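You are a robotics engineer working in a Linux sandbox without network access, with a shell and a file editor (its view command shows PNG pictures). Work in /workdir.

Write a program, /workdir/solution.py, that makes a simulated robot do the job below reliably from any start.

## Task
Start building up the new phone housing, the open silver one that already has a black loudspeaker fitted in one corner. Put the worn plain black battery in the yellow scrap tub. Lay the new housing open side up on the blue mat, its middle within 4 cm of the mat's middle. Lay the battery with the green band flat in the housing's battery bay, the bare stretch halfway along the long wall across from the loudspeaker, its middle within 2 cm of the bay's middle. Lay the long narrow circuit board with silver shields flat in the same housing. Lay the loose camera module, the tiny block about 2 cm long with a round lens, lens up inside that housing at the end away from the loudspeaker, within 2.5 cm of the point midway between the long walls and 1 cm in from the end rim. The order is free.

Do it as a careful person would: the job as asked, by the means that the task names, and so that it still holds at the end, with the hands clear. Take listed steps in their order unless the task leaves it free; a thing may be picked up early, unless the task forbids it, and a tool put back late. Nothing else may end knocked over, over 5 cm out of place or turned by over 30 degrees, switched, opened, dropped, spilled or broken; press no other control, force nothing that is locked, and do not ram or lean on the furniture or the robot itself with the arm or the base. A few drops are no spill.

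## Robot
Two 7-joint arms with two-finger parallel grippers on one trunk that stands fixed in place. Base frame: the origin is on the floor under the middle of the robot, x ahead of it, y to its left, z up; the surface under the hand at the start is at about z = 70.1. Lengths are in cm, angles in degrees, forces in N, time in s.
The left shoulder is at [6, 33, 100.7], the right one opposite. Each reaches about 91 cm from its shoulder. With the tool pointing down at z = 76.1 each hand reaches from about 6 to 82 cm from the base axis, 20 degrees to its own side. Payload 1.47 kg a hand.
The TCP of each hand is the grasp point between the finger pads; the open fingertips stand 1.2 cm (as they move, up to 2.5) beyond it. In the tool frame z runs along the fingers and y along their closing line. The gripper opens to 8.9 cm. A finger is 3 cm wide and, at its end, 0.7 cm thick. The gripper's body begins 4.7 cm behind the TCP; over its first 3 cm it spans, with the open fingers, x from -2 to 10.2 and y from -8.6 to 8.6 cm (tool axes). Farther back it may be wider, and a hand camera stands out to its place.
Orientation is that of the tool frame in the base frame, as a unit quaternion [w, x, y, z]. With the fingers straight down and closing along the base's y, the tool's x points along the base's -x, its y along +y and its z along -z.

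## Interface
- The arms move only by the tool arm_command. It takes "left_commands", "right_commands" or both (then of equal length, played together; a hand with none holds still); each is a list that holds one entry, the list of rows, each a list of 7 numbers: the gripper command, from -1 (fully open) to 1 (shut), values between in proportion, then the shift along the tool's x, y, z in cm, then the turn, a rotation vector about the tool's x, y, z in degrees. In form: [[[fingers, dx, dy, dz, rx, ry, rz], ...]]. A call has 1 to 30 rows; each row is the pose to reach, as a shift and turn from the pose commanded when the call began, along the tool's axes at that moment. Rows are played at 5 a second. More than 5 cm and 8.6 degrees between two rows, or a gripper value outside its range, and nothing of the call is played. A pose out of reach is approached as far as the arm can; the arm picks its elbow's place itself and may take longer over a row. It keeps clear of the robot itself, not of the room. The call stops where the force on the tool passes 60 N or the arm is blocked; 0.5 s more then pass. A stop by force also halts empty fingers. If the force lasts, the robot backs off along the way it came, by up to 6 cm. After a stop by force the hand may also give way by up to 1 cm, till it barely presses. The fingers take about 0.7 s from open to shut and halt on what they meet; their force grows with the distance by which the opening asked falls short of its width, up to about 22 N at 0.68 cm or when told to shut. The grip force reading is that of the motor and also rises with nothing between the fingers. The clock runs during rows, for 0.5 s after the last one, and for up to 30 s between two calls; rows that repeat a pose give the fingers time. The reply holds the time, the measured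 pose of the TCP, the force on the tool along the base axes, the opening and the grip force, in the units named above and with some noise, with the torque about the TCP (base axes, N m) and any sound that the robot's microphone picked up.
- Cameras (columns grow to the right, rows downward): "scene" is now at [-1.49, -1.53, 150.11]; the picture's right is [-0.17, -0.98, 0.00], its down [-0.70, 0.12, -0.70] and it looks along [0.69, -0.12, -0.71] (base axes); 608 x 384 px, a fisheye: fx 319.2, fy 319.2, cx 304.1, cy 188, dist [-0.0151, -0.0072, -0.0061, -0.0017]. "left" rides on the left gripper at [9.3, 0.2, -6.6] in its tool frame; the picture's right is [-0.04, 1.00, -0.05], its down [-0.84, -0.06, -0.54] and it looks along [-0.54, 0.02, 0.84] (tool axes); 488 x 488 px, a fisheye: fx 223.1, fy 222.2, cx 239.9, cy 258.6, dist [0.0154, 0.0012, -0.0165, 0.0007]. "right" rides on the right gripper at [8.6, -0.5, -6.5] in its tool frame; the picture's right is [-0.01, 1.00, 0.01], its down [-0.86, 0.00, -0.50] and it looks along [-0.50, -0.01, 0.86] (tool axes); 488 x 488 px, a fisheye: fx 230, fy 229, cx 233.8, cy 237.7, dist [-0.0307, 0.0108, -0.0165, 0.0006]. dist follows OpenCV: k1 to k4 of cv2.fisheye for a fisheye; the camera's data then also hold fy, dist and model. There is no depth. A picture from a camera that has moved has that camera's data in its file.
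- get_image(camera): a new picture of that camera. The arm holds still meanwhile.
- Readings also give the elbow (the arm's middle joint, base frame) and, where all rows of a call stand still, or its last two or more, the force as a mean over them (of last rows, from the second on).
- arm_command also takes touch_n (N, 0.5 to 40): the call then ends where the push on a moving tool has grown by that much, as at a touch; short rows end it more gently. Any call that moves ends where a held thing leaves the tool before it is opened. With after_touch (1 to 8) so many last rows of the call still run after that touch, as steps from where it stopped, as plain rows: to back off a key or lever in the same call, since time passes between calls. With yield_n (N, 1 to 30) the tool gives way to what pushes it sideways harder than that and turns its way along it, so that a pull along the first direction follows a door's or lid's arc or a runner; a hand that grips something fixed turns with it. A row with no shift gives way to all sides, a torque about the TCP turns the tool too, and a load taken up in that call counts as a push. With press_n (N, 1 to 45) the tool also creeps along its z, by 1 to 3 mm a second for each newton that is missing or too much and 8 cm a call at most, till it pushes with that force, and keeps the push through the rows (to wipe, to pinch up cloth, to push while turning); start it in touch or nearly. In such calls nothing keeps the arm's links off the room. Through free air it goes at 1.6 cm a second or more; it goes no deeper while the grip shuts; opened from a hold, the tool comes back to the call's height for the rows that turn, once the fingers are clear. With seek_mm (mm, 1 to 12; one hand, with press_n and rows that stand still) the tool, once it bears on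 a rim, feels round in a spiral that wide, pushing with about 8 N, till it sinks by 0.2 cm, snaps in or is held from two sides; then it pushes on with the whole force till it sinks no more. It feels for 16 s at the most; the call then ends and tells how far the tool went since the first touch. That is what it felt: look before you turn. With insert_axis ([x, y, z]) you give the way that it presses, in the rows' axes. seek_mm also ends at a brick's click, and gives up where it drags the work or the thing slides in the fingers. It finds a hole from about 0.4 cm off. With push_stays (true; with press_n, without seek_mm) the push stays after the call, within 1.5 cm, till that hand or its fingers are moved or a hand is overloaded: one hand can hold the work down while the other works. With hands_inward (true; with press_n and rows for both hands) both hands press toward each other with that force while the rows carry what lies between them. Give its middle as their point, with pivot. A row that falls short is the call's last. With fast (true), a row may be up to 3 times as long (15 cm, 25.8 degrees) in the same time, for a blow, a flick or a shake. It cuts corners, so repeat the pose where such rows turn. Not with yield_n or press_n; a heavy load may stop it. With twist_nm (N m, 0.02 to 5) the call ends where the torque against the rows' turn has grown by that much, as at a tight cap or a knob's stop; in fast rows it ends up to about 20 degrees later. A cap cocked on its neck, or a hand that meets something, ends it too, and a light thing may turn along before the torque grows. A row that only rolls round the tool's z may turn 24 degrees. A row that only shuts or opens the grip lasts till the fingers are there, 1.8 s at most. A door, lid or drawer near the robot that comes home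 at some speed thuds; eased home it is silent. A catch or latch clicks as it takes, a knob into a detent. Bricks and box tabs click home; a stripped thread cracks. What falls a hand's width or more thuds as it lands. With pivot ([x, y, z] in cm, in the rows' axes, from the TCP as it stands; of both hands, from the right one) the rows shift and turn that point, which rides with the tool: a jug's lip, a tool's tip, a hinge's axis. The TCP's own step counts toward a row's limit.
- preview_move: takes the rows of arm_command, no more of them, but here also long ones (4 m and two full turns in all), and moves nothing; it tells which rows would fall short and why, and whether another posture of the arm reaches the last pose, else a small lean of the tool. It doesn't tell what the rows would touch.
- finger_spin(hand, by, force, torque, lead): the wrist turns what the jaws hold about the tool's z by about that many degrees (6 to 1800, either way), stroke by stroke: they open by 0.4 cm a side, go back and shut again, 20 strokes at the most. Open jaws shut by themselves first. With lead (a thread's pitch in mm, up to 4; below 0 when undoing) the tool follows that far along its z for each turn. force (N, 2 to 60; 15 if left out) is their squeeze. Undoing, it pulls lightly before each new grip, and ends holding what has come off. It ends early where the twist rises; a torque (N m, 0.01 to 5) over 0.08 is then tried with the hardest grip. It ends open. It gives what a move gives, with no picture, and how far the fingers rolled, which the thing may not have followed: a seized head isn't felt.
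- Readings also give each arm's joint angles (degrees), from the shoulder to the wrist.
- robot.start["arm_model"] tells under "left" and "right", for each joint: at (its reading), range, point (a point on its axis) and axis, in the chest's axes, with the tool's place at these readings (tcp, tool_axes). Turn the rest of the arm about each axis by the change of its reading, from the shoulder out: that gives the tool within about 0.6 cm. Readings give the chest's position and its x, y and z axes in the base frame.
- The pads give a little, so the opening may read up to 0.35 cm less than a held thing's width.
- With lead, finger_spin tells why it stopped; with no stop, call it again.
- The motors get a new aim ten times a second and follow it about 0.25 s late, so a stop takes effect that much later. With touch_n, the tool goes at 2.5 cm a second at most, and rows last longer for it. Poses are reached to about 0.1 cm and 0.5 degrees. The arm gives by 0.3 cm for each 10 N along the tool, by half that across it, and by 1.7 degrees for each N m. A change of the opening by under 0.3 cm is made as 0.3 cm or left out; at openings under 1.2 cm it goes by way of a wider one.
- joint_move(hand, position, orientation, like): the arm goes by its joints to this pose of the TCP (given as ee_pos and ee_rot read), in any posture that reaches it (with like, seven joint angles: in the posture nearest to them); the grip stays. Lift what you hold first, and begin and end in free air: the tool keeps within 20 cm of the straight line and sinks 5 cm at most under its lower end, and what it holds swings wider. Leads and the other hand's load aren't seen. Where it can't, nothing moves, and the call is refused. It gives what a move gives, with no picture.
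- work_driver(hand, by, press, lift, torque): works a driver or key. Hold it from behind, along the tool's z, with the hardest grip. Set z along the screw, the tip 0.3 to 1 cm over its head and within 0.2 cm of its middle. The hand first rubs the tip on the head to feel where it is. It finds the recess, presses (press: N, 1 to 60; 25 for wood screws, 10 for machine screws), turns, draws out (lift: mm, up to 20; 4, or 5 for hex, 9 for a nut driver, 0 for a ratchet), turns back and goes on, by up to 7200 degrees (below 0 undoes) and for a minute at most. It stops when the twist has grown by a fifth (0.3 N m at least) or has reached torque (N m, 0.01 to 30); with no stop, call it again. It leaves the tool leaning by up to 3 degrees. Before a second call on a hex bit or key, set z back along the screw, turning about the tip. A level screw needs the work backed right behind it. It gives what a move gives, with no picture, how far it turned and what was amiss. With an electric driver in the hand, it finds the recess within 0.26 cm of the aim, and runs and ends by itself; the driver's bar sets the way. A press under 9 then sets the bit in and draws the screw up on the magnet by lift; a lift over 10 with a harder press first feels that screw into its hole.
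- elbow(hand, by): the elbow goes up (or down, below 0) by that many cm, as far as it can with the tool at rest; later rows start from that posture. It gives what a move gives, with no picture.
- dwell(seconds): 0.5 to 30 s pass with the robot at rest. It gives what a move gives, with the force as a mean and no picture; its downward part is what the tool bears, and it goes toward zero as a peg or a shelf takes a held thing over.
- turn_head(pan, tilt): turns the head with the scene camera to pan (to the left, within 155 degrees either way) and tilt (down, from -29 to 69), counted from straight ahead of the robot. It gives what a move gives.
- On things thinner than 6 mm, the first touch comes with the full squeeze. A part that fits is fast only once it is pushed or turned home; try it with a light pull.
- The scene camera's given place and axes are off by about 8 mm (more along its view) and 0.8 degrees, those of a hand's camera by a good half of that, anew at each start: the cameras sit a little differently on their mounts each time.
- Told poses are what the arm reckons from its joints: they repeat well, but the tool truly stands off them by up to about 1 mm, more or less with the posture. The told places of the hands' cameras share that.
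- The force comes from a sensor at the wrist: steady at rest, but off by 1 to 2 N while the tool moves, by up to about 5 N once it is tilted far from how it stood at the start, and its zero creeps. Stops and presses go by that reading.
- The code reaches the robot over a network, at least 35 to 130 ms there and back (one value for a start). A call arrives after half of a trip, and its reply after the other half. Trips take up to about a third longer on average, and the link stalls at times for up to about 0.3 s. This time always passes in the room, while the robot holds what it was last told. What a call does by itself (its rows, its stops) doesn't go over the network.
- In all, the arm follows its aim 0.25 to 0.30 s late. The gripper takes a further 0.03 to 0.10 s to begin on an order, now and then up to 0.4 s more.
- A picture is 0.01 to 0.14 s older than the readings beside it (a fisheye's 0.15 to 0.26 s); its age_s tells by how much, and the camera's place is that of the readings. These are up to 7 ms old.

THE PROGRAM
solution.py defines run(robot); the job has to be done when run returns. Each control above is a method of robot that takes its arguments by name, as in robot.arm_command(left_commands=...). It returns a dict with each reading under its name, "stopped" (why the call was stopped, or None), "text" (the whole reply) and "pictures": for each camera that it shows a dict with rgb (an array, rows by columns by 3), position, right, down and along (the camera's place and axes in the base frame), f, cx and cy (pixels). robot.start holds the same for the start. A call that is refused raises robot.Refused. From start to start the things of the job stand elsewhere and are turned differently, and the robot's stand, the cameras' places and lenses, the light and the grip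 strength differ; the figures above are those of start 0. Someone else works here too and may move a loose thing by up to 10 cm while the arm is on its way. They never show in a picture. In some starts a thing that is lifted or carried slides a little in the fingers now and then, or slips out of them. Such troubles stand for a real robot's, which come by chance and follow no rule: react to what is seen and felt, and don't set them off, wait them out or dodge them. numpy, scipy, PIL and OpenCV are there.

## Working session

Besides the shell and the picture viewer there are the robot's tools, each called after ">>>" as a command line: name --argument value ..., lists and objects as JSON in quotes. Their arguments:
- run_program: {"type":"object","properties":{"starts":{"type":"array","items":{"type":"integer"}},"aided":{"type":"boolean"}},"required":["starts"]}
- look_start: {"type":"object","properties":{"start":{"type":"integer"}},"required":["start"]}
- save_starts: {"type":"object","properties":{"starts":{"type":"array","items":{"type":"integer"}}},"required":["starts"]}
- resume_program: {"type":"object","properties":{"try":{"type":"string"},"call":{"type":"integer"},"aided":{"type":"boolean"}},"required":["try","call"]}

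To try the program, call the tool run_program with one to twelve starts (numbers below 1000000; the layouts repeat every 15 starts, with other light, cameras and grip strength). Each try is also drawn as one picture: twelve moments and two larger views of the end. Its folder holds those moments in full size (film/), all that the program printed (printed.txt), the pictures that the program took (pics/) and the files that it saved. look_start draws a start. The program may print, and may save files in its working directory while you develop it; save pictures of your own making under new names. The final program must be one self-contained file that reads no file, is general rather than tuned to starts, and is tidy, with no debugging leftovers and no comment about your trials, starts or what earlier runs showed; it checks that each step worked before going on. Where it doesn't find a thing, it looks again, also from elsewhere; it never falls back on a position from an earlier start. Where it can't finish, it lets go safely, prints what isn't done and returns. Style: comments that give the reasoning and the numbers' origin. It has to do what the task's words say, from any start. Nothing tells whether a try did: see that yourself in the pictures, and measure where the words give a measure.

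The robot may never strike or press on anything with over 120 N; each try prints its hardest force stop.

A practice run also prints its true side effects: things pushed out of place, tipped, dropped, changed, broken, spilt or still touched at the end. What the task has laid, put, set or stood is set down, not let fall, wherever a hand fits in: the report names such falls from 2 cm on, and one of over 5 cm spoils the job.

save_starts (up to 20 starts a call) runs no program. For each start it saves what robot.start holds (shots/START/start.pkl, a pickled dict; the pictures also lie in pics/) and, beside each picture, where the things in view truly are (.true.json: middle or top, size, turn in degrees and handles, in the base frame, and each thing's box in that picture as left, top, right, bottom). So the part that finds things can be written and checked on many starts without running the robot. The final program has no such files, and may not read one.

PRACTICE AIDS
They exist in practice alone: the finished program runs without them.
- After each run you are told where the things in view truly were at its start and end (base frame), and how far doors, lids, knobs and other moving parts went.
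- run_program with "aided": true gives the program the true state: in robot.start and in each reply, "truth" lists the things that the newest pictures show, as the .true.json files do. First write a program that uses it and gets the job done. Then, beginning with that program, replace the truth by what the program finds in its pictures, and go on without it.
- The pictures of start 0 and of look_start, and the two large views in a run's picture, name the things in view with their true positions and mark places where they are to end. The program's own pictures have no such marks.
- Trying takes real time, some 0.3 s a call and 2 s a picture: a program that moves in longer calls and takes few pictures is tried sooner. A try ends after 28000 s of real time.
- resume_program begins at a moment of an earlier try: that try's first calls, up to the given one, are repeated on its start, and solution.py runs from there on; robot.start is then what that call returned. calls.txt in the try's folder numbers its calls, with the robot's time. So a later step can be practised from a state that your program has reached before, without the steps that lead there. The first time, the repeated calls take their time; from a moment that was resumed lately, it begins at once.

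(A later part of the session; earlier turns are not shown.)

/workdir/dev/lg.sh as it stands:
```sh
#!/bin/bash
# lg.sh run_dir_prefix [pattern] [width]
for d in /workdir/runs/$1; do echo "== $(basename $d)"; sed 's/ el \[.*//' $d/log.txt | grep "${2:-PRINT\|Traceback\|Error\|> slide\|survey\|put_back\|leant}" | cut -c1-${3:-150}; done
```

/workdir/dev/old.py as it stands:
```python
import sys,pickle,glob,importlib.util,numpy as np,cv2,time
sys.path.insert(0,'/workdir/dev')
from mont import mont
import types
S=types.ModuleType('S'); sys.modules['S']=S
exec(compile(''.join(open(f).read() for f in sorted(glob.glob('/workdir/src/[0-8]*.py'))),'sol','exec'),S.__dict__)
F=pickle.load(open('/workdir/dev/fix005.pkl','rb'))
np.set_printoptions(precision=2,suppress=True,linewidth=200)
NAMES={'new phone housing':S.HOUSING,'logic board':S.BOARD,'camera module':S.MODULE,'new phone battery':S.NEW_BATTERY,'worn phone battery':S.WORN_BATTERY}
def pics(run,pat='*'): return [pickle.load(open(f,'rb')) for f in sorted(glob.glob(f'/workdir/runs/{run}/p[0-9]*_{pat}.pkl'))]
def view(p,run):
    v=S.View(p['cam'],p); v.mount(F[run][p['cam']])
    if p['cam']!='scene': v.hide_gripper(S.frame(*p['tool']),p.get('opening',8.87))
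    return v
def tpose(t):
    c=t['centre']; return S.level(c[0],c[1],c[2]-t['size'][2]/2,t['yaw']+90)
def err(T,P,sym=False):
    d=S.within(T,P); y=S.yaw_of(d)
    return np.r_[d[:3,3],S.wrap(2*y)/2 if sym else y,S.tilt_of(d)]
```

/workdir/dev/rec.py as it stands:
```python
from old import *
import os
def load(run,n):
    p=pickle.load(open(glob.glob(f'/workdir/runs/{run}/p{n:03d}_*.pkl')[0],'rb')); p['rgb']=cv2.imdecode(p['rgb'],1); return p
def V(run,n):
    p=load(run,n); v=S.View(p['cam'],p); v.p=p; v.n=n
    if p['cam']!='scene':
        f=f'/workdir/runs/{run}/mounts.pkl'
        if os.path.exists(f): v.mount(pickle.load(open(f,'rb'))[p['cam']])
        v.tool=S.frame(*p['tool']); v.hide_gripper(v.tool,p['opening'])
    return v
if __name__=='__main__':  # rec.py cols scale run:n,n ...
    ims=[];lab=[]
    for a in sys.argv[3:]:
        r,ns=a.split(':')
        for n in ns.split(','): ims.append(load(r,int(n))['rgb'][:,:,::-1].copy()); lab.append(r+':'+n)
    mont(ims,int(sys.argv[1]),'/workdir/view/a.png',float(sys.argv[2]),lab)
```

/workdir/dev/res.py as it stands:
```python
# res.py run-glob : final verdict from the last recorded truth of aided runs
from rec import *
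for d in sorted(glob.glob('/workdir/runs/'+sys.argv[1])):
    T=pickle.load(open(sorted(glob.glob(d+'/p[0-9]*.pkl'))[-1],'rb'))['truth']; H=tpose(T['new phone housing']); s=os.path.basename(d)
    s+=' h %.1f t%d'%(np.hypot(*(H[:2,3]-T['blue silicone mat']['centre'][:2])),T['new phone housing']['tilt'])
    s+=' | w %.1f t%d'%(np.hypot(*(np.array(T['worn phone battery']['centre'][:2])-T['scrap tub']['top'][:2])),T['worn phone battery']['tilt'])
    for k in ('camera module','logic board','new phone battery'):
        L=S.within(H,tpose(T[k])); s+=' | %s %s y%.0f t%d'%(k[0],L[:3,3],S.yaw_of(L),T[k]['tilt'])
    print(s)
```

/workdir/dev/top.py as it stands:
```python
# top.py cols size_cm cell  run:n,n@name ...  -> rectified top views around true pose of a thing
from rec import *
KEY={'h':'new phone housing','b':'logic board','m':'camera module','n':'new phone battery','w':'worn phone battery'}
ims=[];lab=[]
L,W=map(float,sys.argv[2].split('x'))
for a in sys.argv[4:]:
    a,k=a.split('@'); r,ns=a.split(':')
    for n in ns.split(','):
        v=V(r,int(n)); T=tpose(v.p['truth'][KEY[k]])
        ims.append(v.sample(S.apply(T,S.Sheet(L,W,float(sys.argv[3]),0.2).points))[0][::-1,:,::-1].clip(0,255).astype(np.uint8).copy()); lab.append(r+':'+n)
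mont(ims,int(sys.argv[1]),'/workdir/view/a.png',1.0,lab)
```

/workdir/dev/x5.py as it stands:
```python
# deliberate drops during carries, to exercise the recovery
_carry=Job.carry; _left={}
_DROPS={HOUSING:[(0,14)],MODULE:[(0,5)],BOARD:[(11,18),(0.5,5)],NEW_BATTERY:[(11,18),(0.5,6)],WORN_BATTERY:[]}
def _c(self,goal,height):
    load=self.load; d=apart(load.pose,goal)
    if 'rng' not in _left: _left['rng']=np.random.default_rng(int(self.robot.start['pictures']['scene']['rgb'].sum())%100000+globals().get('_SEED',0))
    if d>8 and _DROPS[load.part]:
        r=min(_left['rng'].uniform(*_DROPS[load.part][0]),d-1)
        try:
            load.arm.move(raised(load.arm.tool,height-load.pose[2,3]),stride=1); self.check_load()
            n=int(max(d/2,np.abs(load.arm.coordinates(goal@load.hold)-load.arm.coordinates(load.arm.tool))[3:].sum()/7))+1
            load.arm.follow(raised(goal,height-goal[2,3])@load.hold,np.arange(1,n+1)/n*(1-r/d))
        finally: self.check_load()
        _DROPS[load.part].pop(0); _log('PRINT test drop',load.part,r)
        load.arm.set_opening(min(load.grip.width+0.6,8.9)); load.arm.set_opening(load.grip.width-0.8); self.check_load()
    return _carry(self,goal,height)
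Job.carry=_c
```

>>> run_program --starts '[4,7,9,10,11,14]' --aided true

```text
start 4: the program ran to its end; ended at 2807 s after 1659 calls; force stops 0; side effects: driver held was pushed out of place; picture: runs/016_start4/film.png
truly, at the start (base frame, cm): worn phone battery middle [50.9, -8.4, 71.2], turned 65.0 degrees; scrap tub top [68.8, -34.9, 71.1], turned 79.0 degrees; new phone housing middle [45.9, 21.5, 74.2], turned -87.0 degrees; blue silicone mat middle [49.6, 4.0, 71.0], turned -98.0 degrees; new phone battery middle [73.9, -11.7, 70.9], turned -103.0 degrees; new housing battery bay top [45.2, 22.7, 74.0], turned -87.0 degrees; logic board middle [72.1, 0.3, 70.9], turned -138.0 degrees; new housing bracket seat top [52.6, 22.2, 74.0], turned -87.0 degrees; cracked loudspeaker middle [40.7, 18.9, 74.1], turned -87.0 degrees; new charging board middle [38.8, 22.1, 74.1], turned -87.0 degrees; tool case lid middle [47.0, 20.8, 73.7], turned to -0.0 degrees (shut 0.0, open 178.0); brass screwdriver with a blue ring middle [45.3, -14.0, 71.7], turned -84.0 degrees; faceted driver swivel cap middle [41.6, 18.7, 71.8], turned to 0.0 degrees (shut 0.0, open 360.0); faceted silver screwdriver middle [47.8, 19.6, 71.8], turned -82.0 degrees; tweezer leg middle [37.2, -16.0, 71.6], turned to -0.0 degrees (shut 0.0, open 3.0); clear tool case middle [47.0, 20.9, 72.1], turned -88.0 degrees
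truly, at the end (base frame, cm): worn phone battery middle [68.7, -35.0, 71.3], turned 79.0 degrees; scrap tub top [68.8, -35.0, 71.1], turned 79.0 degrees; new phone housing middle [48.2, 4.2, 71.4], turned -31.0 degrees; blue silicone mat middle [46.3, 4.0, 71.0], turned -95.0 degrees; new phone battery middle [50.4, 1.9, 71.8], turned -42.0 degrees; new housing battery bay top [46.8, 4.4, 71.1], turned -31.0 degrees; logic board middle [61.1, 3.1, 71.4], turned -86.0 degrees; camera module middle [53.6, 9.4, 71.4], turned -121.0 degrees; new housing bracket seat top [51.4, 10.2, 71.1], turned -31.0 degrees; tool case lid middle [43.2, 20.6, 73.7], turned to -0.0 degrees (shut 0.0, open 178.0); ribbed driver swivel cap middle [39.6, 21.1, 71.9], turned to 0.0 degrees (shut 0.0, open 360.0); teal driver swivel cap middle [39.2, 19.8, 71.8], turned to -0.0 degrees (shut 0.0, open 360.0); ribbed silver screwdriver middle [45.7, 22.7, 71.9], turned -75.0 degrees; faceted driver swivel cap middle [38.0, 18.3, 71.8], turned to 0.0 degrees (shut 0.0, open 360.0); teal screwdriver middle [45.3, 21.4, 71.9], turned -76.0 degrees; clear tool case middle [43.2, 20.7, 72.1], turned -86.0 degrees
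truly, parts that move: tool case lid turns from 0 (shut) to 178 (open) degrees: -0 at the start, -0 to -0 on the way, -0 at the end; faceted driver swivel cap turns from 0 (shut) to 360 (open) degrees: 0 at the start, 0 to 0 on the way, 0 at the end; tweezer leg turns from 0 (shut) to 3 (open) degrees: -0 at the start, -0 to -0 on the way, -0 at the end; black ringed driver swivel cap turns from 0 (shut) to 360 (open) degrees: -0 at the start, -105 to -0 on the way, -105 at the end; blue ringed driver swivel cap turns from 0 (shut) to 360 (open) degrees: 0 at the start, 0 to 0 on the way, 0 at the end; extractor rotor turns from 0 (shut) to 360 (open) degrees: -0 at the start, -0 to -0 on the way, -0 at the end; clear drawer slides from -42 (shut) to 130 (open) mm: 0 at the start, 0 to 0 on the way, 0 at the end; teal driver swivel cap turns from 0 (shut) to 360 (open) degrees: -0 at the start, -0 to -0 on the way, -0 at the end
en
Trying again: the new housing doesn't budge
Trying again: a finger met something beside the new housing
Trying again: a finger met something beside the new housing
Trying again: a finger met something beside the new housing
Trying again: the new housing doesn't lie as it was seen
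Trying again: the new housing doesn't budge
Trying again: a finger met something beside the new housing
Trying again: a finger met something beside the new housing
Trying again: a finger met something beside the new housing
Trying again: the new housing doesn't lie as it was seen
Trying again: a finger met something beside the new housing
Trying again: the camera module slipped out of the fingers
Trying again: the place for the camera module has moved
Trying again: the circuit board slipped out of the fingers
Trying again: the circuit board is no longer where it was seen
Trying again: the circuit board is no longer where it was seen
Trying again: the circuit board is no longer where it was seen
Trying again: the circuit board is no longer where it was seen
Trying again: the circuit board is no longer where it was seen
Trying again: the circuit board is no longer where it was seen
Trying again: the circuit board is no longer where it was seen
Trying again: the circuit board is no longer where it was seen
Trying again: the circuit board is no longer where it was seen
Trying again: the circuit board is no longer where it was seen
Trying again: the circuit board is no longer where it was seen
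Trying again: the circuit board is no longer where it was seen
Trying again: the circuit board is no longer where it was seen
Trying again: the circuit board is no longer where it was seen
Trying again: the circuit board is no longer where it was seen
Trying again: the circuit board is no longer where it was seen
Trying again: the circuit board is no longer where it was seen
Trying again: the circuit board is no longer where it was seen
Trying again: the circuit board is no longer where it was seen
Trying again: the new battery slipped out of the fingers
Trying again: the fingers didn't close on the new battery
Trying again: the new battery slipped out of the fingers
Not done: laying the new housing on the mat (the new housing isn't to be found)
Not done: laying the camera module in the housing (the new housing isn't to be found)
Not done: laying the circuit board in the housing (the new housing isn't to be found)
Not done: laying the new battery in its bay (the new housing isn't to be found)

start 7: the program ran to its end; ended at 1837 s after 1139 calls; force stops 0; side effects: none; picture: runs/016_start7/film.png
truly, at the start (base frame, cm): worn phone battery middle [55.0, 0.7, 70.8], turned 83.0 degrees; new phone housing middle [46.3, 28.8, 73.8], turned -77.0 degrees; blue silicone mat middle [52.2, 12.8, 70.6], turned -89.0 degrees; new phone battery middle [78.9, 4.2, 70.5], turned -93.0 degrees; new housing battery bay top [45.4, 29.9, 73.5], turned -77.0 degrees; logic board middle [77.9, 15.3, 70.5], turned 128.0 degrees; new housing bracket seat top [52.8, 30.6, 73.6], turned -77.0 degrees; tweezer leg middle [42.8, -8.7, 71.2], turned to -0.0 degrees (shut 0.0, open 3.0); curved tweezers middle [43.7, -8.8, 70.8], turned -23.0 degrees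; brass screwdriver with a blue ring middle [50.6, -5.6, 71.3], turned -75.0 degrees; tool case lid middle [47.5, 28.3, 73.2], turned to -0.0 degrees (shut 0.0, open 178.0); new charging board middle [39.2, 28.2, 73.7], turned -77.0 degrees; cracked loudspeaker middle [41.6, 25.3, 73.7], turned -77.0 degrees; clear tool case middle [47.5, 28.4, 71.7], turned -79.0 degrees; faceted silver screwdriver middle [48.5, 27.2, 71.4], turned -73.0 degrees; small red and white brush middle [51.6, 25.2, 71.2], turned 102.0 degrees
truly, at the end (base frame, cm): worn phone battery middle [78.5, -28.6, 70.9], turned 9.0 degrees; scrap tub top [78.2, -28.6, 70.7], turned 9.0 degrees; new phone housing middle [51.4, 12.6, 70.9], turned -15.0 degrees; blue silicone mat middle [52.2, 12.8, 70.6], turned -89.0 degrees; new phone battery middle [50.4, 11.8, 70.9], turned -19.0 degrees; new housing battery bay top [50.0, 12.4, 70.7], turned -15.0 degrees; logic board middle [53.7, 14.1, 70.9], turned -15.0 degrees; camera module middle [52.5, 17.3, 71.0], turned -108.0 degrees; new housing bracket seat top [52.8, 19.3, 70.7], turned -15.0 degrees; tool case lid middle [47.5, 28.3, 73.2], turned to -0.0 degrees (shut 0.0, open 178.0); ribbed driver swivel cap middle [43.8, 28.3, 71.4], turned to 0.0 degrees (shut 0.0, open 360.0); teal driver swivel cap middle [43.5, 27.0, 71.4], turned to -0.0 degrees (shut 0.0, open 360.0); faceted driver swivel cap middle [42.5, 25.4, 71.4], turned to 0.0 degrees (shut 0.0, open 360.0); ribbed silver screwdriver middle [49.6, 30.7, 71.5], turned -68.0 degrees; clear tool case middle [47.5, 28.3, 71.7], turned -79.0 degrees; teal screwdriver middle [49.4, 29.3, 71.4], turned -68.0 degrees
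truly, parts that move: tweezer leg turns from 0 (shut) to 3 (open) degrees: -0 at the start, -0 to -0 on the way, -0 at the end; tool case lid turns from 0 (shut) to 178 (open) degrees: -0 at the start, -0 to -0 on the way, -0 at the end; faceted driver swivel cap turns from 0 (shut) to 360 (open) degrees: 0 at the start, 0 to 0 on the way, 0 at the end; black ringed driver swivel cap turns from 0 (shut) to 360 (open) degrees: -0 at the start, -0 to -0 on the way, -0 at the end; clear drawer slides from -42 (shut) to 130 (open) mm: 0 at the start, 0 to 0 on the way, 0 at the end; blue ringed driver swivel cap turns from 0 (shut) to 360 (open) degrees: 0 at the start, 0 to 0 on the way, 0 at the end; extractor rotor turns from 0 (shut) to 360 (open) degrees: -0 at the start, -0 to -0 on the way, -0 at the end; teal driver swivel cap turns from 0 (shut) to 360 (open) degrees: -0 at the start, -0 to -0 on the way, -0 at the end
Trying again: the new housing slipped out of the fingers
Trying again: the circuit board slipped out of the fingers
Trying again: the circuit board slipped out of the fingers
Trying again: the new battery slipped out of the fingers
Trying again: the new battery is no longer where it was seen
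Trying again: the new battery slipped out of the fingers
Trying again: the new battery slipped out of the fingers
Trying again: the new battery slipped out of the fingers
Trying again: the place for the new battery has moved
Trying again: a finger met something beside the new battery
Trying again: a finger met something beside the new battery
Trying again: a finger met something beside the new battery
Trying again: the new housing slipped out of the fingers
Trying again: a finger met something beside the new battery
Trying again: a finger met something beside the new battery
Trying again: a finger met something beside the new battery
Trying again: a finger met something beside the new battery
Trying again: a finger met something beside the new battery
Trying again: the camera module slipped out of the fingers
Trying again: the fingers didn't close on the camera module
Trying again: the fingers didn't close on the camera module
Trying again: the fingers didn't close on the camera module
Trying again: the circuit board slipped out of the fingers
Trying again: the fingers didn't close on the camera module
Trying again: the fingers didn't close on the circuit board
Done: all five parts were seen in their places.

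start 9: the program ran to its end; ended at 1131 s after 772 calls; force stops 0; side effects: none; picture: runs/016_start9/film.png
truly, at the start (base frame, cm): worn phone battery middle [49.9, 6.8, 71.4], turned -116.0 degrees; scrap tub top [66.3, -18.0, 71.4], turned 158.0 degrees; new phone housing middle [40.1, 34.8, 74.4], turned -77.0 degrees; blue silicone mat middle [46.5, 18.9, 71.2], turned -87.0 degrees; new phone battery middle [69.9, 2.7, 71.2], turned -87.0 degrees; new housing battery bay top [39.3, 36.0, 74.2], turned -77.0 degrees; logic board middle [71.6, 9.4, 71.1], turned 103.0 degrees; new housing bracket seat top [46.7, 36.8, 74.2], turned -77.0 degrees; tool case lid middle [41.4, 34.4, 73.9], turned to -0.0 degrees (shut 0.0, open 178.0); cracked loudspeaker middle [35.5, 31.4, 74.3], turned -77.0 degrees; new charging board middle [33.1, 34.3, 74.4], turned -77.0 degrees; brass screwdriver with a blue ring middle [45.7, 0.4, 72.0], turned -73.0 degrees; faceted silver screwdriver middle [42.4, 33.3, 72.1], turned -73.0 degrees; clear tool case middle [41.4, 34.5, 72.3], turned -78.0 degrees; tweezer leg middle [38.1, -3.0, 71.8], turned to -0.0 degrees (shut 0.0, open 3.0); small red and white brush middle [45.5, 31.3, 71.9], turned 102.0 degrees
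truly, at the end (base frame, cm): worn phone battery middle [67.5, -18.4, 71.6], turned -24.0 degrees; scrap tub top [67.5, -18.4, 71.4], turned 155.0 degrees; new phone housing middle [46.3, 18.5, 71.6], turned -12.0 degrees; blue silicone mat middle [46.5, 18.9, 71.2], turned -87.0 degrees; new phone battery middle [45.0, 17.8, 71.6], turned 169.0 degrees; new housing battery bay top [44.9, 18.2, 71.4], turned -12.0 degrees; logic board middle [53.5, 18.9, 73.0], turned 6.0 degrees; camera module middle [49.4, 24.1, 71.6], turned -82.0 degrees; new housing bracket seat top [47.2, 25.3, 71.4], turned -12.0 degrees; tool case lid middle [41.5, 34.2, 73.9], turned to -0.0 degrees (shut 0.0, open 178.0); ribbed driver swivel cap middle [37.7, 34.3, 72.1], turned to 0.0 degrees (shut 0.0, open 360.0); teal driver swivel cap middle [37.5, 32.9, 72.1], turned to -0.0 degrees (shut 0.0, open 360.0); faceted driver swivel cap middle [36.5, 31.3, 72.0], turned to 0.0 degrees (shut 0.0, open 360.0); clear tool case middle [41.5, 34.3, 72.3], turned -78.0 degrees; ribbed silver screwdriver middle [43.5, 36.7, 72.1], turned -68.0 degrees; teal screwdriver middle [43.3, 35.3, 72.1], turned -68.0 degrees
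truly, parts that move: tool case lid turns from 0 (shut) to 178 (open) degrees: -0 at the start, -0 to -0 on the way, -0 at the end; tweezer leg turns from 0 (shut) to 3 (open) degrees: -0 at the start, -0 to -0 on the way, -0 at the end; faceted driver swivel cap turns from 0 (shut) to 360 (open) degrees: 0 at the start, 0 to 0 on the way, 0 at the end; black ringed driver swivel cap turns from 0 (shut) to 360 (open) degrees: -0 at the start, -0 to -0 on the way, -0 at the end; blue ringed driver swivel cap turns from 0 (shut) to 360 (open) degrees: 0 at the start, 0 to 0 on the way, 0 at the end; clear drawer slides from -42 (shut) to 130 (open) mm: 0 at the start, 0 to 0 on the way, 0 at the end; teal driver swivel cap turns from 0 (shut) to 360 (open) degrees: -0 at the start, -0 to -0 on the way, -0 at the end; ribbed driver swivel cap turns from 0 (shut) to 360 (open) degrees: 0 at the start, 0 to 0 on the way, 0 at the end
Trying again: the worn battery slipped out of the fingers
Trying again: a finger met something beside the worn battery
Trying again: the place for the worn battery has moved
Trying again: a finger met something beside the worn battery
Trying again: the new housing slipped out of the fingers
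Trying again: the camera module slipped out of the fingers
Trying again: the fingers didn't close on the camera module
Trying again: the circuit board slipped out of the fingers
Trying again: the circuit board slipped out of the fingers
Trying again: the fingers didn't close on the circuit board
Trying again: the new battery slipped out of the fingers
Trying again: the new battery slipped out of the fingers
Not done: laying the camera module in the housing (the camera module isn't to be found)
Not done: laying the circuit board in the housing (the circuit board isn't to be found)

start 10: the program ran to its end; ended at 2601 s after 1513 calls; force stops 0; side effects: driver held on the floor; driver held was pushed out of place; picture: runs/016_start10/film.png
truly, at the start (base frame, cm): worn phone battery middle [55.2, -8.8, 71.3], turned -93.0 degrees; scrap tub top [73.7, -31.9, 71.3], turned 69.0 degrees; new phone housing middle [49.8, 21.8, 74.3], turned -89.0 degrees; blue silicone mat middle [53.3, 3.6, 71.1], turned -97.0 degrees; new phone battery middle [76.8, -6.9, 71.1], turned -82.0 degrees; new housing battery bay top [49.1, 23.1, 74.1], turned -89.0 degrees; logic board middle [76.2, 0.5, 71.0], turned -133.0 degrees; camera module middle [66.1, 10.4, 71.4], turned 99.0 degrees; new housing bracket seat top [56.5, 22.3, 74.1], turned -89.0 degrees; cable bracket middle [63.5, -10.5, 71.3], turned -84.0 degrees; brass screwdriver with a blue ring middle [49.3, -14.4, 71.8], turned -83.0 degrees; yellow scrap tub middle [73.7, -31.9, 73.1], turned 69.0 degrees; new charging board middle [42.7, 22.7, 74.3], turned -89.0 degrees; cracked loudspeaker middle [44.5, 19.4, 74.2], turned -89.0 degrees; blue ringed driver swivel cap middle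 [43.1, -15.2, 71.8], turned to 0.0 degrees (shut 0.0, open 360.0); alcohol damper pot middle [82.1, -21.9, 72.4], turned -131.0 degrees
truly, at the end (base frame, cm): worn phone battery middle [73.6, -31.8, 71.5], turned -110.0 degrees; scrap tub top [73.7, -31.9, 71.3], turned 69.0 degrees; new phone housing middle [53.1, 3.5, 71.5], turned -22.0 degrees; blue silicone mat middle [52.4, 3.6, 71.1], turned -96.0 degrees; new phone battery middle [55.3, 1.1, 71.9], turned -29.0 degrees; new housing battery bay top [51.7, 3.4, 71.2], turned -22.0 degrees; logic board middle [67.1, 2.7, 71.5], turned -87.0 degrees; camera module middle [55.2, 8.2, 71.5], turned 69.0 degrees; new housing bracket seat top [55.3, 10.0, 71.2], turned -22.0 degrees; ribbed driver swivel cap middle [46.6, 21.7, 72.0], turned to -0.0 degrees (shut 0.0, open 360.0); teal driver swivel cap middle [46.1, 20.4, 72.0], turned to -0.0 degrees (shut 0.0, open 360.0); tool case lid middle [50.2, 20.9, 73.8], turned to -0.0 degrees (shut 0.0, open 178.0); faceted driver swivel cap middle [44.8, 19.0, 71.9], turned to 0.0 degrees (shut 0.0, open 360.0); tweezer leg middle [40.8, -16.7, 71.7], turned to -0.0 degrees (shut 0.0, open 3.0); curved tweezers middle [41.7, -16.9, 71.4], turned -29.0 degrees; blue ringed driver swivel cap middle [42.7, -15.4, 71.8], turned to 0.0 degrees (shut 0.0, open 360.0)
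truly, parts that move: blue ringed driver swivel cap turns from 0 (shut) to 360 (open) degrees: 0 at the start, 0 to 0 on the way, 0 at the end; tool case lid turns from 0 (shut) to 178 (open) degrees: -0 at the start, -0 to -0 on the way, -0 at the end; faceted driver swivel cap turns from 0 (shut) to 360 (open) degrees: 0 at the start, 0 to 0 on the way, 0 at the end; teal driver swivel cap turns from 0 (shut) to 360 (open) degrees: -0 at the start, -0 to -0 on the way, -0 at the end; tweezer leg turns from 0 (shut) to 3 (open) degrees: -0 at the start, -0 to -0 on the way, -0 at the end; black ringed driver swivel cap turns from 0 (shut) to 360 (open) degrees: -0 at the start, -199.2 to -0 on the way, -195 at the end; clear drawer slides from -42 (shut) to 130 (open) mm: 0 at the start, 0 to 0 on the way, 0 at the end; ribbed driver swivel cap turns from 0 (shut) to 360 (open) degrees: -0 at the start, -0 to -0 on the way, -0 at the end
inger met something beside the new housing
Trying again: a finger met something beside the new housing
Trying again: a finger met something beside the new housing
Trying again: stopped in row 14 (left hand): the force on the tool changed by as much as was asked; the commanded pose now lies on the row's line, as far along as the tool got
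Trying again: stopped in row 7 (left hand): the force on the tool changed by as much as was asked; the commanded pose now lies on the row's line, as far along as the tool got
Trying again: the new housing doesn't budge
Trying again: a finger met something beside the new housing
Trying again: the camera module slipped out of the fingers
Trying again: the fingers didn't close on the camera module
Trying again: the circuit board slipped out of the fingers
Trying again: the circuit board is no longer where it was seen
Trying again: the circuit board is no longer where it was seen
Trying again: the circuit board is no longer where it was seen
Trying again: the circuit board is no longer where it was seen
Trying again: the circuit board is no longer where it was seen
Trying again: the circuit board is no longer where it was seen
Trying again: the circuit board is no longer where it was seen
Trying again: the circuit board is no longer where it was seen
Trying again: the circuit board is no longer where it was seen
Trying again: the circuit board is no longer where it was seen
Trying again: the circuit board is no longer where it was seen
Trying again: the circuit board is no longer where it was seen
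Trying again: the circuit board is no longer where it was seen
Trying again: the circuit board is no longer where it was seen
Trying again: the circuit board is no longer where it was seen
Trying again: the circuit board is no longer where it was seen
Trying again: the circuit board is no longer where it was seen
Trying again: the circuit board is no longer where it was seen
Trying again: the circuit board is no longer where it was seen
Trying again: the new battery is no longer where it was seen
Trying again: the new battery slipped out of the fingers
Trying again: the new battery slipped out of the fingers
Not done: laying the new housing on the mat (the new housing isn't to be found)
Not done: laying the circuit board in the housing (the new housing isn't to be found)
Not done: laying the new battery in its bay (the new housing isn't to be found)
Not done: laying the camera module in the housing (the new housing isn't to be found)

start 11: the program ran to its end; ended at 1580 s after 891 calls; force stops 0; side effects: battery new doesn't lie flat; picture: runs/016_start11/film.png
truly, at the start (base frame, cm): worn phone battery middle [52.0, -0.1, 71.0], turned -80.0 degrees; scrap tub top [64.0, -25.3, 71.0], turned 12.0 degrees; new phone housing middle [40.7, 26.8, 74.0], turned -77.0 degrees; blue silicone mat middle [48.0, 11.5, 70.8], turned -86.0 degrees; new phone battery middle [74.9, 4.1, 70.8], turned -61.0 degrees; new housing battery bay top [39.8, 27.9, 73.8], turned -77.0 degrees; logic board middle [73.6, -4.2, 70.7], turned 139.0 degrees; camera module middle [60.0, 20.9, 71.1], turned 105.0 degrees; new housing bracket seat top [47.2, 28.7, 73.8], turned -77.0 degrees; brass screwdriver with a blue ring middle [47.5, -7.0, 71.5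], turned -72.0 degrees; blue ringed driver swivel cap middle [41.6, -8.9, 71.5], turned to 0.0 degrees (shut 0.0, open 360.0); tool case lid middle [41.9, 26.3, 73.5], turned to -0.0 degrees (shut 0.0, open 178.0); tweezer leg middle [39.9, -10.6, 71.4], turned to -0.0 degrees (shut 0.0, open 3.0); curved tweezers middle [40.8, -10.6, 71.1], turned -19.0 degrees; cracked loudspeaker middle [36.0, 23.3, 73.9], turned -77.0 degrees; faceted silver screwdriver middle [42.9, 25.3, 71.6], turned -72.0 degrees
truly, at the end (base frame, cm): worn phone battery middle [64.0, -25.3, 71.2], turned -170.0 degrees; scrap tub top [64.0, -25.3, 71.0], turned 12.0 degrees; new phone housing middle [47.8, 11.4, 71.2], turned -11.0 degrees; blue silicone mat middle [48.1, 11.5, 70.8], turned -86.0 degrees; new phone battery middle [48.9, 10.2, 71.5], turned -180.0 degrees; new housing battery bay top [46.4, 11.1, 70.9], turned -11.0 degrees; logic board middle [49.6, 13.2, 71.2], turned -11.0 degrees; camera module middle [49.1, 16.4, 71.2], turned 78.0 degrees; new housing bracket seat top [48.8, 18.2, 70.9], turned -11.0 degrees; tool case lid middle [42.0, 26.2, 73.5], turned to -0.0 degrees (shut 0.0, open 178.0); ribbed driver swivel cap middle [38.3, 26.3, 71.7], turned to 0.0 degrees (shut 0.0, open 360.0); teal driver swivel cap middle [38.1, 24.9, 71.7], turned to -0.0 degrees (shut 0.0, open 360.0); ribbed silver screwdriver middle [44.0, 28.7, 71.7], turned -67.0 degrees; faceted driver swivel cap middle [37.1, 23.3, 71.6], turned to 0.0 degrees (shut 0.0, open 360.0); teal screwdriver middle [43.8, 27.2, 71.7], turned -68.0 degrees; clear tool case middle [42.0, 26.3, 71.9], turned -78.0 degrees
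truly, parts that move: blue ringed driver swivel cap turns from 0 (shut) to 360 (open) degrees: 0 at the start, 0 to 0 on the way, 0 at the end; tool case lid turns from 0 (shut) to 178 (open) degrees: -0 at the start, -0 to -0 on the way, -0 at the end; tweezer leg turns from 0 (shut) to 3 (open) degrees: -0 at the start, -0 to -0 on the way, -0 at the end; faceted driver swivel cap turns from 0 (shut) to 360 (open) degrees: 0 at the start, 0 to 0 on the way, 0 at the end; black ringed driver swivel cap turns from 0 (shut) to 360 (open) degrees: -0 at the start, -0 to -0 on the way, -0 at the end; clear drawer slides from -42 (shut) to 130 (open) mm: 0 at the start, 0 to 0 on the way, 0 at the end; teal driver swivel cap turns from 0 (shut) to 360 (open) degrees: -0 at the start, -0 to -0 on the way, -0 at the end; ribbed driver swivel cap turns from 0 (shut) to 360 (open) degrees: 0 at the start, 0 to 0 on the way, 0 at the end
Trying again: the worn battery slipped out of the fingers
Trying again: the new housing slipped out of the fingers
Trying again: the camera module slipped out of the fingers
Trying again: the circuit board slipped out of the fingers
Trying again: the circuit board slipped out of the fingers
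Trying again: the fingers didn't close on the circuit board
Trying again: the new battery slipped out of the fingers
Trying again: the new battery slipped out of the fingers
Not done: laying the new battery in its bay (the new housing isn't to be found)
Not done: laying the new housing on the mat (the new housing isn't to be found)
Not done: laying the camera module in the housing (the new housing isn't to be found)
Not done: laying the circuit board in the housing (the new housing isn't to be found)

start 14: the program ran to its end; ended at 1827 s after 1144 calls; force stops 0; side effects: new phone housing was let fall 3 cm into its place; picture: runs/016_start14/film.png
truly, at the start (base frame, cm): worn phone battery middle [50.7, -5.8, 70.7], turned 96.0 degrees; scrap tub top [63.4, -30.4, 70.7], turned -179.0 degrees; new phone housing middle [42.3, 22.6, 73.7], turned -84.0 degrees; blue silicone mat middle [47.8, 6.5, 70.5], turned -93.0 degrees; new phone battery middle [70.9, -12.8, 70.4], turned -78.0 degrees; new housing battery bay top [41.6, 23.8, 73.5], turned -84.0 degrees; logic board middle [67.4, -2.4, 70.4], turned -176.0 degrees; camera module middle [60.6, 14.2, 70.8], turned -41.0 degrees; new housing bracket seat top [49.1, 23.7, 73.5], turned -84.0 degrees; cable bracket middle [58.8, -7.0, 70.6], turned -80.0 degrees; brass screwdriver with a blue ring middle [44.9, -11.8, 71.2], turned -79.0 degrees; vibration motor middle [59.8, 2.1, 70.7], turned -82.0 degrees; blue ringed driver swivel cap middle [38.9, -13.0, 71.2], turned to 0.0 degrees (shut 0.0, open 360.0); cracked loudspeaker middle [37.3, 19.7, 73.6], turned -84.0 degrees; tweezer leg middle [37.0, -14.4, 71.1], turned to -0.0 degrees (shut 0.0, open 3.0); new charging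 board middle [35.3, 22.8, 73.6], turned -84.0 degrees
truly, at the end (base frame, cm): worn phone battery middle [63.3, -30.6, 70.8], turned -180.0 degrees; scrap tub top [63.4, -30.4, 70.7], turned -179.0 degrees; new phone housing middle [46.8, 8.5, 70.9], turned -27.0 degrees; blue silicone mat middle [47.8, 6.5, 70.5], turned -93.0 degrees; new phone battery middle [47.3, 6.5, 71.1], turned -28.0 degrees; new housing battery bay top [45.4, 8.5, 70.6], turned -27.0 degrees; logic board middle [61.3, 2.5, 70.9], turned -137.0 degrees; camera module middle [51.5, 13.1, 70.9], turned -102.0 degrees; new housing bracket seat top [49.5, 14.7, 70.6], turned -27.0 degrees; tool case lid middle [43.6, 21.8, 73.2], turned to -0.0 degrees (shut 0.0, open 178.0); teal driver swivel cap middle [39.5, 21.0, 71.3], turned to -0.0 degrees (shut 0.0, open 360.0); ribbed silver screwdriver middle [45.9, 24.0, 71.4], turned -74.0 degrees; teal screwdriver middle [45.5, 22.6, 71.3], turned -75.0 degrees; clear tool case middle [43.6, 21.9, 71.6], turned -85.0 degrees; faceted silver screwdriver middle [44.4, 20.7, 71.3], turned -79.0 degrees; clear drawer middle [41.5, 27.9, 66.4], slid to 0.0 (shut -4.2, open 13.0)
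truly, parts that move: blue ringed driver swivel cap turns from 0 (shut) to 360 (open) degrees: 0 at the start, 0 to 0 on the way, 0 at the end; tweezer leg turns from 0 (shut) to 3 (open) degrees: -0 at the start, -0 to -0 on the way, -0 at the end; tool case lid turns from 0 (shut) to 178 (open) degrees: -0 at the start, -0 to -0 on the way, -0 at the end; faceted driver swivel cap turns from 0 (shut) to 360 (open) degrees: 0 at the start, 0 to 0 on the way, 0 at the end; black ringed driver swivel cap turns from 0 (shut) to 360 (open) degrees: -0 at the start, -0 to -0 on the way, -0 at the end; clear drawer slides from -42 (shut) to 130 (open) mm: 0 at the start, 0 to 0 on the way, 0 at the end; teal driver swivel cap turns from 0 (shut) to 360 (open) degrees: -0 at the start, -0 to -0 on the way, -0 at the end; ribbed driver swivel cap turns from 0 (shut) to 360 (open) degrees: 0 at the start, 0 to 0 on the way, 0 at the end
Trying again: the new housing slipped out of the fingers
Trying again: the camera module slipped out of the fingers
Trying again: the circuit board slipped out of the fingers
Trying again: the circuit board is no longer where it was seen
Trying again: the circuit board is no longer where it was seen
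Trying again: the circuit board is no longer where it was seen
Trying again: the circuit board is no longer where it was seen
Trying again: the circuit board is no longer where it was seen
Trying again: the circuit board is no longer where it was seen
Trying again: the circuit board is no longer where it was seen
Trying again: the circuit board slipped out of the fingers
Trying again: the fingers didn't close on the circuit board
Trying again: the circuit board is no longer where it was seen
Trying again: the circuit board is no longer where it was seen
Trying again: the circuit board is no longer where it was seen
Trying again: the circuit board is no longer where it was seen
Trying again: the circuit board is no longer where it was seen
Trying again: the circuit board is no longer where it was seen
Trying again: the circuit board is no longer where it was seen
Trying again: the circuit board is no longer where it was seen
Trying again: the circuit board is no longer where it was seen
Trying again: the circuit board is no longer where it was seen
Trying again: the new battery slipped out of the fingers
Trying again: the fingers didn't close on the new battery
Trying again: a finger met something beside the new battery
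Trying again: the fingers didn't close on the new battery
Trying again: the new battery slipped out of the fingers
Not done: laying the camera module in the housing (the new housing isn't to be found)
Not done: laying the circuit board in the housing (the new housing isn't to be found)
Not done: laying the new battery in its bay (the new housing isn't to be found)
Not done: laying the new housing on the mat (the new housing isn't to be found)
```

```bash
cd /workdir
for s in 4 10; do sed 's/ el \[.*//' runs/016_start$s/log.txt | awk '/test drop new housing/{f=1} f' | grep 'locate\|> pick\|= feel\|PRINT\|> slide' | head -9 | cut -c1-140; done;  for s in 4 10 14; do sed 's/ el \[.*//' runs/016_start$s/log.txt | awk '/test drop circ/{f=1} f' | grep 'locate  c\|fit circuit board \[v[0-9]*\]' | head -2 | cut -c1-140; done; for s in 4 10; do  awk '/test drop new housing/{f=1} f' runs/016_start$s/log.txt | grep -m1 -o '\[v.* v[0-9]*\]'; done
```

```text
126 198.3 PRINT test drop new housing 12.86
128 200.8 PRINT Trying again: the new housing slipped out of the fingers
135 207.7 = locate  new housing -> <47.97 12.42 72.66 y12.5 t12.4> (2.6s) ERR [0.16 0.39 0.11] yaw -0.5 truetilt 18
138 213.1 > pick  new housing <47.97 12.42 72.66 y12.5 t12.4> right G(-0.5,0,0,7.8) <-0.50 0.00 1.61 y0.0 t0.0>
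141 222.3 = feel right <47.51 11.63 75.76 y12.5 t12.4> -> 0.00 (0.0s) 
145 227.7 = feel right <47.49 12.06 73.81 y12.5 t12.4> -> 0.16 (0.0s) 
153 238.0 PRINT Trying again: the fingers didn't close on the new housing
162 249.6 = locate  new housing -> <48.76 11.45 71.22 y4.7 t0.0> (2.1s) ERR [-0.05 -0.04 -0.03] yaw -0.3 truetilt 2
165 254.5 > pick  new housing <48.76 11.45 71.22 y4.7 t0.0> right G(-0.5,0,0,7.8) <-0.50 0.00 1.61 y0.0 t0.0>
139 216.8 PRINT test drop new housing 10.88
141 219.4 PRINT Trying again: the new housing slipped out of the fingers
148 226.7 = locate  new housing -> <53.86 11.42 71.21 y0.1 t0.0> (2.0s) ERR [-0.04  0.02  0.06] yaw 0.1 truetilt 0
151 232.3 > pick  new housing <53.86 11.42 71.21 y0.1 t0.0> right G(-0.5,0,0,7.8) <-0.50 0.00 1.61 y0.0 t0.0>
156 245.2 = feel right <53.36 11.42 74.40 y0.1 t0.0> -> 0.71 (0.0s) 
157 246.1 PRINT Trying again: a finger met something beside the new housing
166 260.2 = locate  new housing -> <53.88 11.42 71.21 y0.2 t0.0> (0.3s) ERR [-0.02  0.02  0.06] yaw 0.2 truetilt 0
169 263.4 > pick  new housing <53.88 11.42 71.21 y0.2 t0.0> right G(2,0,0,7.8) <2.00 0.00 1.61 y0.0 t0.0>
173 274.3 = feel right <55.88 11.42 74.40 y0.2 t0.0> -> 0.68 (0.0s) 
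758 1210.2 = locate  circuit board -> <61.12 3.04 71.20 y4.3 t6.3> (0.5s) ERR [ 0.01 -0.07 -0.05] yaw 0.3 truetilt 5
763 1221.0    fit circuit board [v162] 3 -> [0.50 <61.28 3.01 71.20 y3.7 t0.0>] moved 0.17 ERR [ 0.18 -0.1  -0.05] yaw -0.3 truetilt 5
772 1235.5 = locate  circuit board -> <67.10 2.75 71.44 y3.3 t6.4> (0.6s) ERR [0.   0.05 0.09] yaw 0.3 truetilt 5
777 1247.0    fit circuit board [v163] 3 -> [0.54 <67.23 2.73 71.44 y2.6 t0.0>] moved 0.13 ERR [0.13 0.03 0.09] yaw -0.4 truetilt 5
270 421.3 = locate  circuit board -> <63.26 0.79 70.61 y-53.1 t5.8> (0.4s) ERR [-0.01 -0.04 -0.04] yaw -0.1 truetilt 5
274 427.3    fit circuit board [v64] 3 -> [0.49 <63.30 0.79 70.61 y-53.7 t0.0>] moved 0.04 ERR [ 0.01 -0.01 -0.04] yaw -0.7 truetilt 5
[v28 v29]
[v32 v33]
```

```bash
cd /workdir/dev && python3 rec.py 4 0.66 016_start4:28 016_start10:32 016_start4:162 016_start14:64; for s in 4 10; do sed 's/ el \[.*//' ../runs/016_start$s/log.txt | awk '/test drop new housing/{f=1} f' | grep -A7 '> slide' | head -26 | grep -v '^--\|fit' | cut -c1-150 | awk '/> slide/{n=0} {n++} n==1 || n>4'; done
```

```text
215 341.7 > slide  new housing <48.75 11.44 71.22 y4.5 t0.0> <48.96 8.95 71.22 y4.5 t0.0> 0
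218 350.8 = feel left <48.25 11.40 74.37 y4.5 t0.0> -> -0.61 (0.0s) 
219 354.8       . arm_c l [48.39  8.97 73.63] o 0.00 F [0.2 0.4 3.3] M [0.06 0.01 0.  ]
220 356.5       . arm_c l [48.37  8.95 79.85] o 0.00 F [-0.1 -0.1  0.2] M [ 0.03 -0.01 -0.01]
221 358.3       . arm_c l [44.68 11.35 79.91] o 8.88 F [ 0.  -0.3  0.3] M [0.04 0.03 0.01]
229 366.4 > slide  new housing <49.09 11.17 71.30 y5.0 t0.0> <44.81 8.29 71.30 y5.0 t0.0> 1
232 375.2 = feel left <58.75 12.02 73.74 y5.0 t0.0> -> -0.07 (0.0s) 
233 381.8       . arm_c l [55.1   9.56 73.46] o 0.00 F [0.7 0.2 2.9] M [ 0.06 -0.05 -0.01]
234 383.5       . arm_c l [54.51  9.18 73.46] o 0.00 F [0.7 0.5 3. ] M [ 0.05 -0.04  0.  ]
235 385.1       . arm_c l [54.48  9.16 79.89] o 0.00 F [ 0.  -0.2  0.1] M [ 0.04  0.   -0.01]
309 503.6 > slide  new housing <44.94 10.93 70.94 y-1.4 t0.0> <44.87 8.44 70.94 y-1.4 t0.0> 0
312 513.6 = feel left <44.44 10.95 74.09 y-1.4 t0.0> -> -0.52 (0.0s) 
313 517.6       . arm_c l [44.32  8.52 73.56] o 0.00 F [0.  0.6 3.7] M [ 0.08  0.08 -0.01]
314 520.0       . arm_c l [44.45  8.5  79.9 ] o 0.00 F [ 0.3 -0.1  0.3] M [ 0.02  0.05 -0.01]
315 521.6       . arm_c l [40.73 11.12 79.63] o 8.88 F [-0.1  0.1  0.3] M [-0.01  0.02  0.  ]
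202 317.2 > slide  new housing <53.88 11.42 71.23 y0.2 t0.0> <53.89 8.92 71.23 y0.2 t0.0> 0
205 329.2       . arm_c l [53.41  8.96 73.71] o 0.00 F [-1.2  1.4  2.9] M [ 0.06 -0.15  0.  ]
206 330.9       . arm_c l [53.46  8.98 80.07] o 0.00 F [-1.1 -0.1  0.3] M [ 0.02 -0.17 -0.01]
207 332.6       . arm_c l [49.43 11.1  79.85] o 8.88 F [-1.   0.2  0.3] M [-0.02 -0.13  0.02]
210 335.0       . arm_c l [43.17 14.32 79.91] o 8.88 F [-0.9 -0.1  0.1] M [ 0.03 -0.13  0.02]
215 340.8 > slide  new housing <53.87 11.39 71.22 y0.1 t0.0> <49.38 8.89 71.22 y0.1 t0.0> 1
218 349.8 = feel left <63.57 11.41 73.67 y0.1 t0.0> -> 0.17 (0.0s) 
219 356.5       . arm_c l [59.73  9.25 73.61] o 0.00 F [0.6 0.9 2.8] M [ 0.02 -0.15  0.  ]
220 358.2       . arm_c l [59.16  8.91 73.61] o 0.00 F [0.6 0.8 2.7] M [ 0.02 -0.11  0.  ]
221 359.9       . arm_c l [59.06  8.95 79.94] o 0.00 F [-0.8  0.   0.5] M [ 0.   -0.11 -0.01]
276 444.9 > slide  new housing <49.55 11.10 71.08 y-5.7 t0.0> <49.29 8.61 71.08 y-5.7 t0.0> 0
279 454.2 = feel left <49.05 11.15 74.23 y-5.7 t0.0> -> -0.51 (0.0s) 
280 458.3       . arm_c l [48.74  8.74 73.71] o 0.00 F [-0.8  1.7  2.9] M [ 0.02 -0.09 -0.01]
281 460.0       . arm_c l [48.73  8.66 80.02] o 0.00 F [-0.7 -0.2  0.5] M [ 0.03 -0.12  0.  ]
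282 461.5       . arm_c l [45.02 11.   79.79] o 8.88 F [-1.   0.4  0.2] M [-0.04 -0.14  0.01]
```

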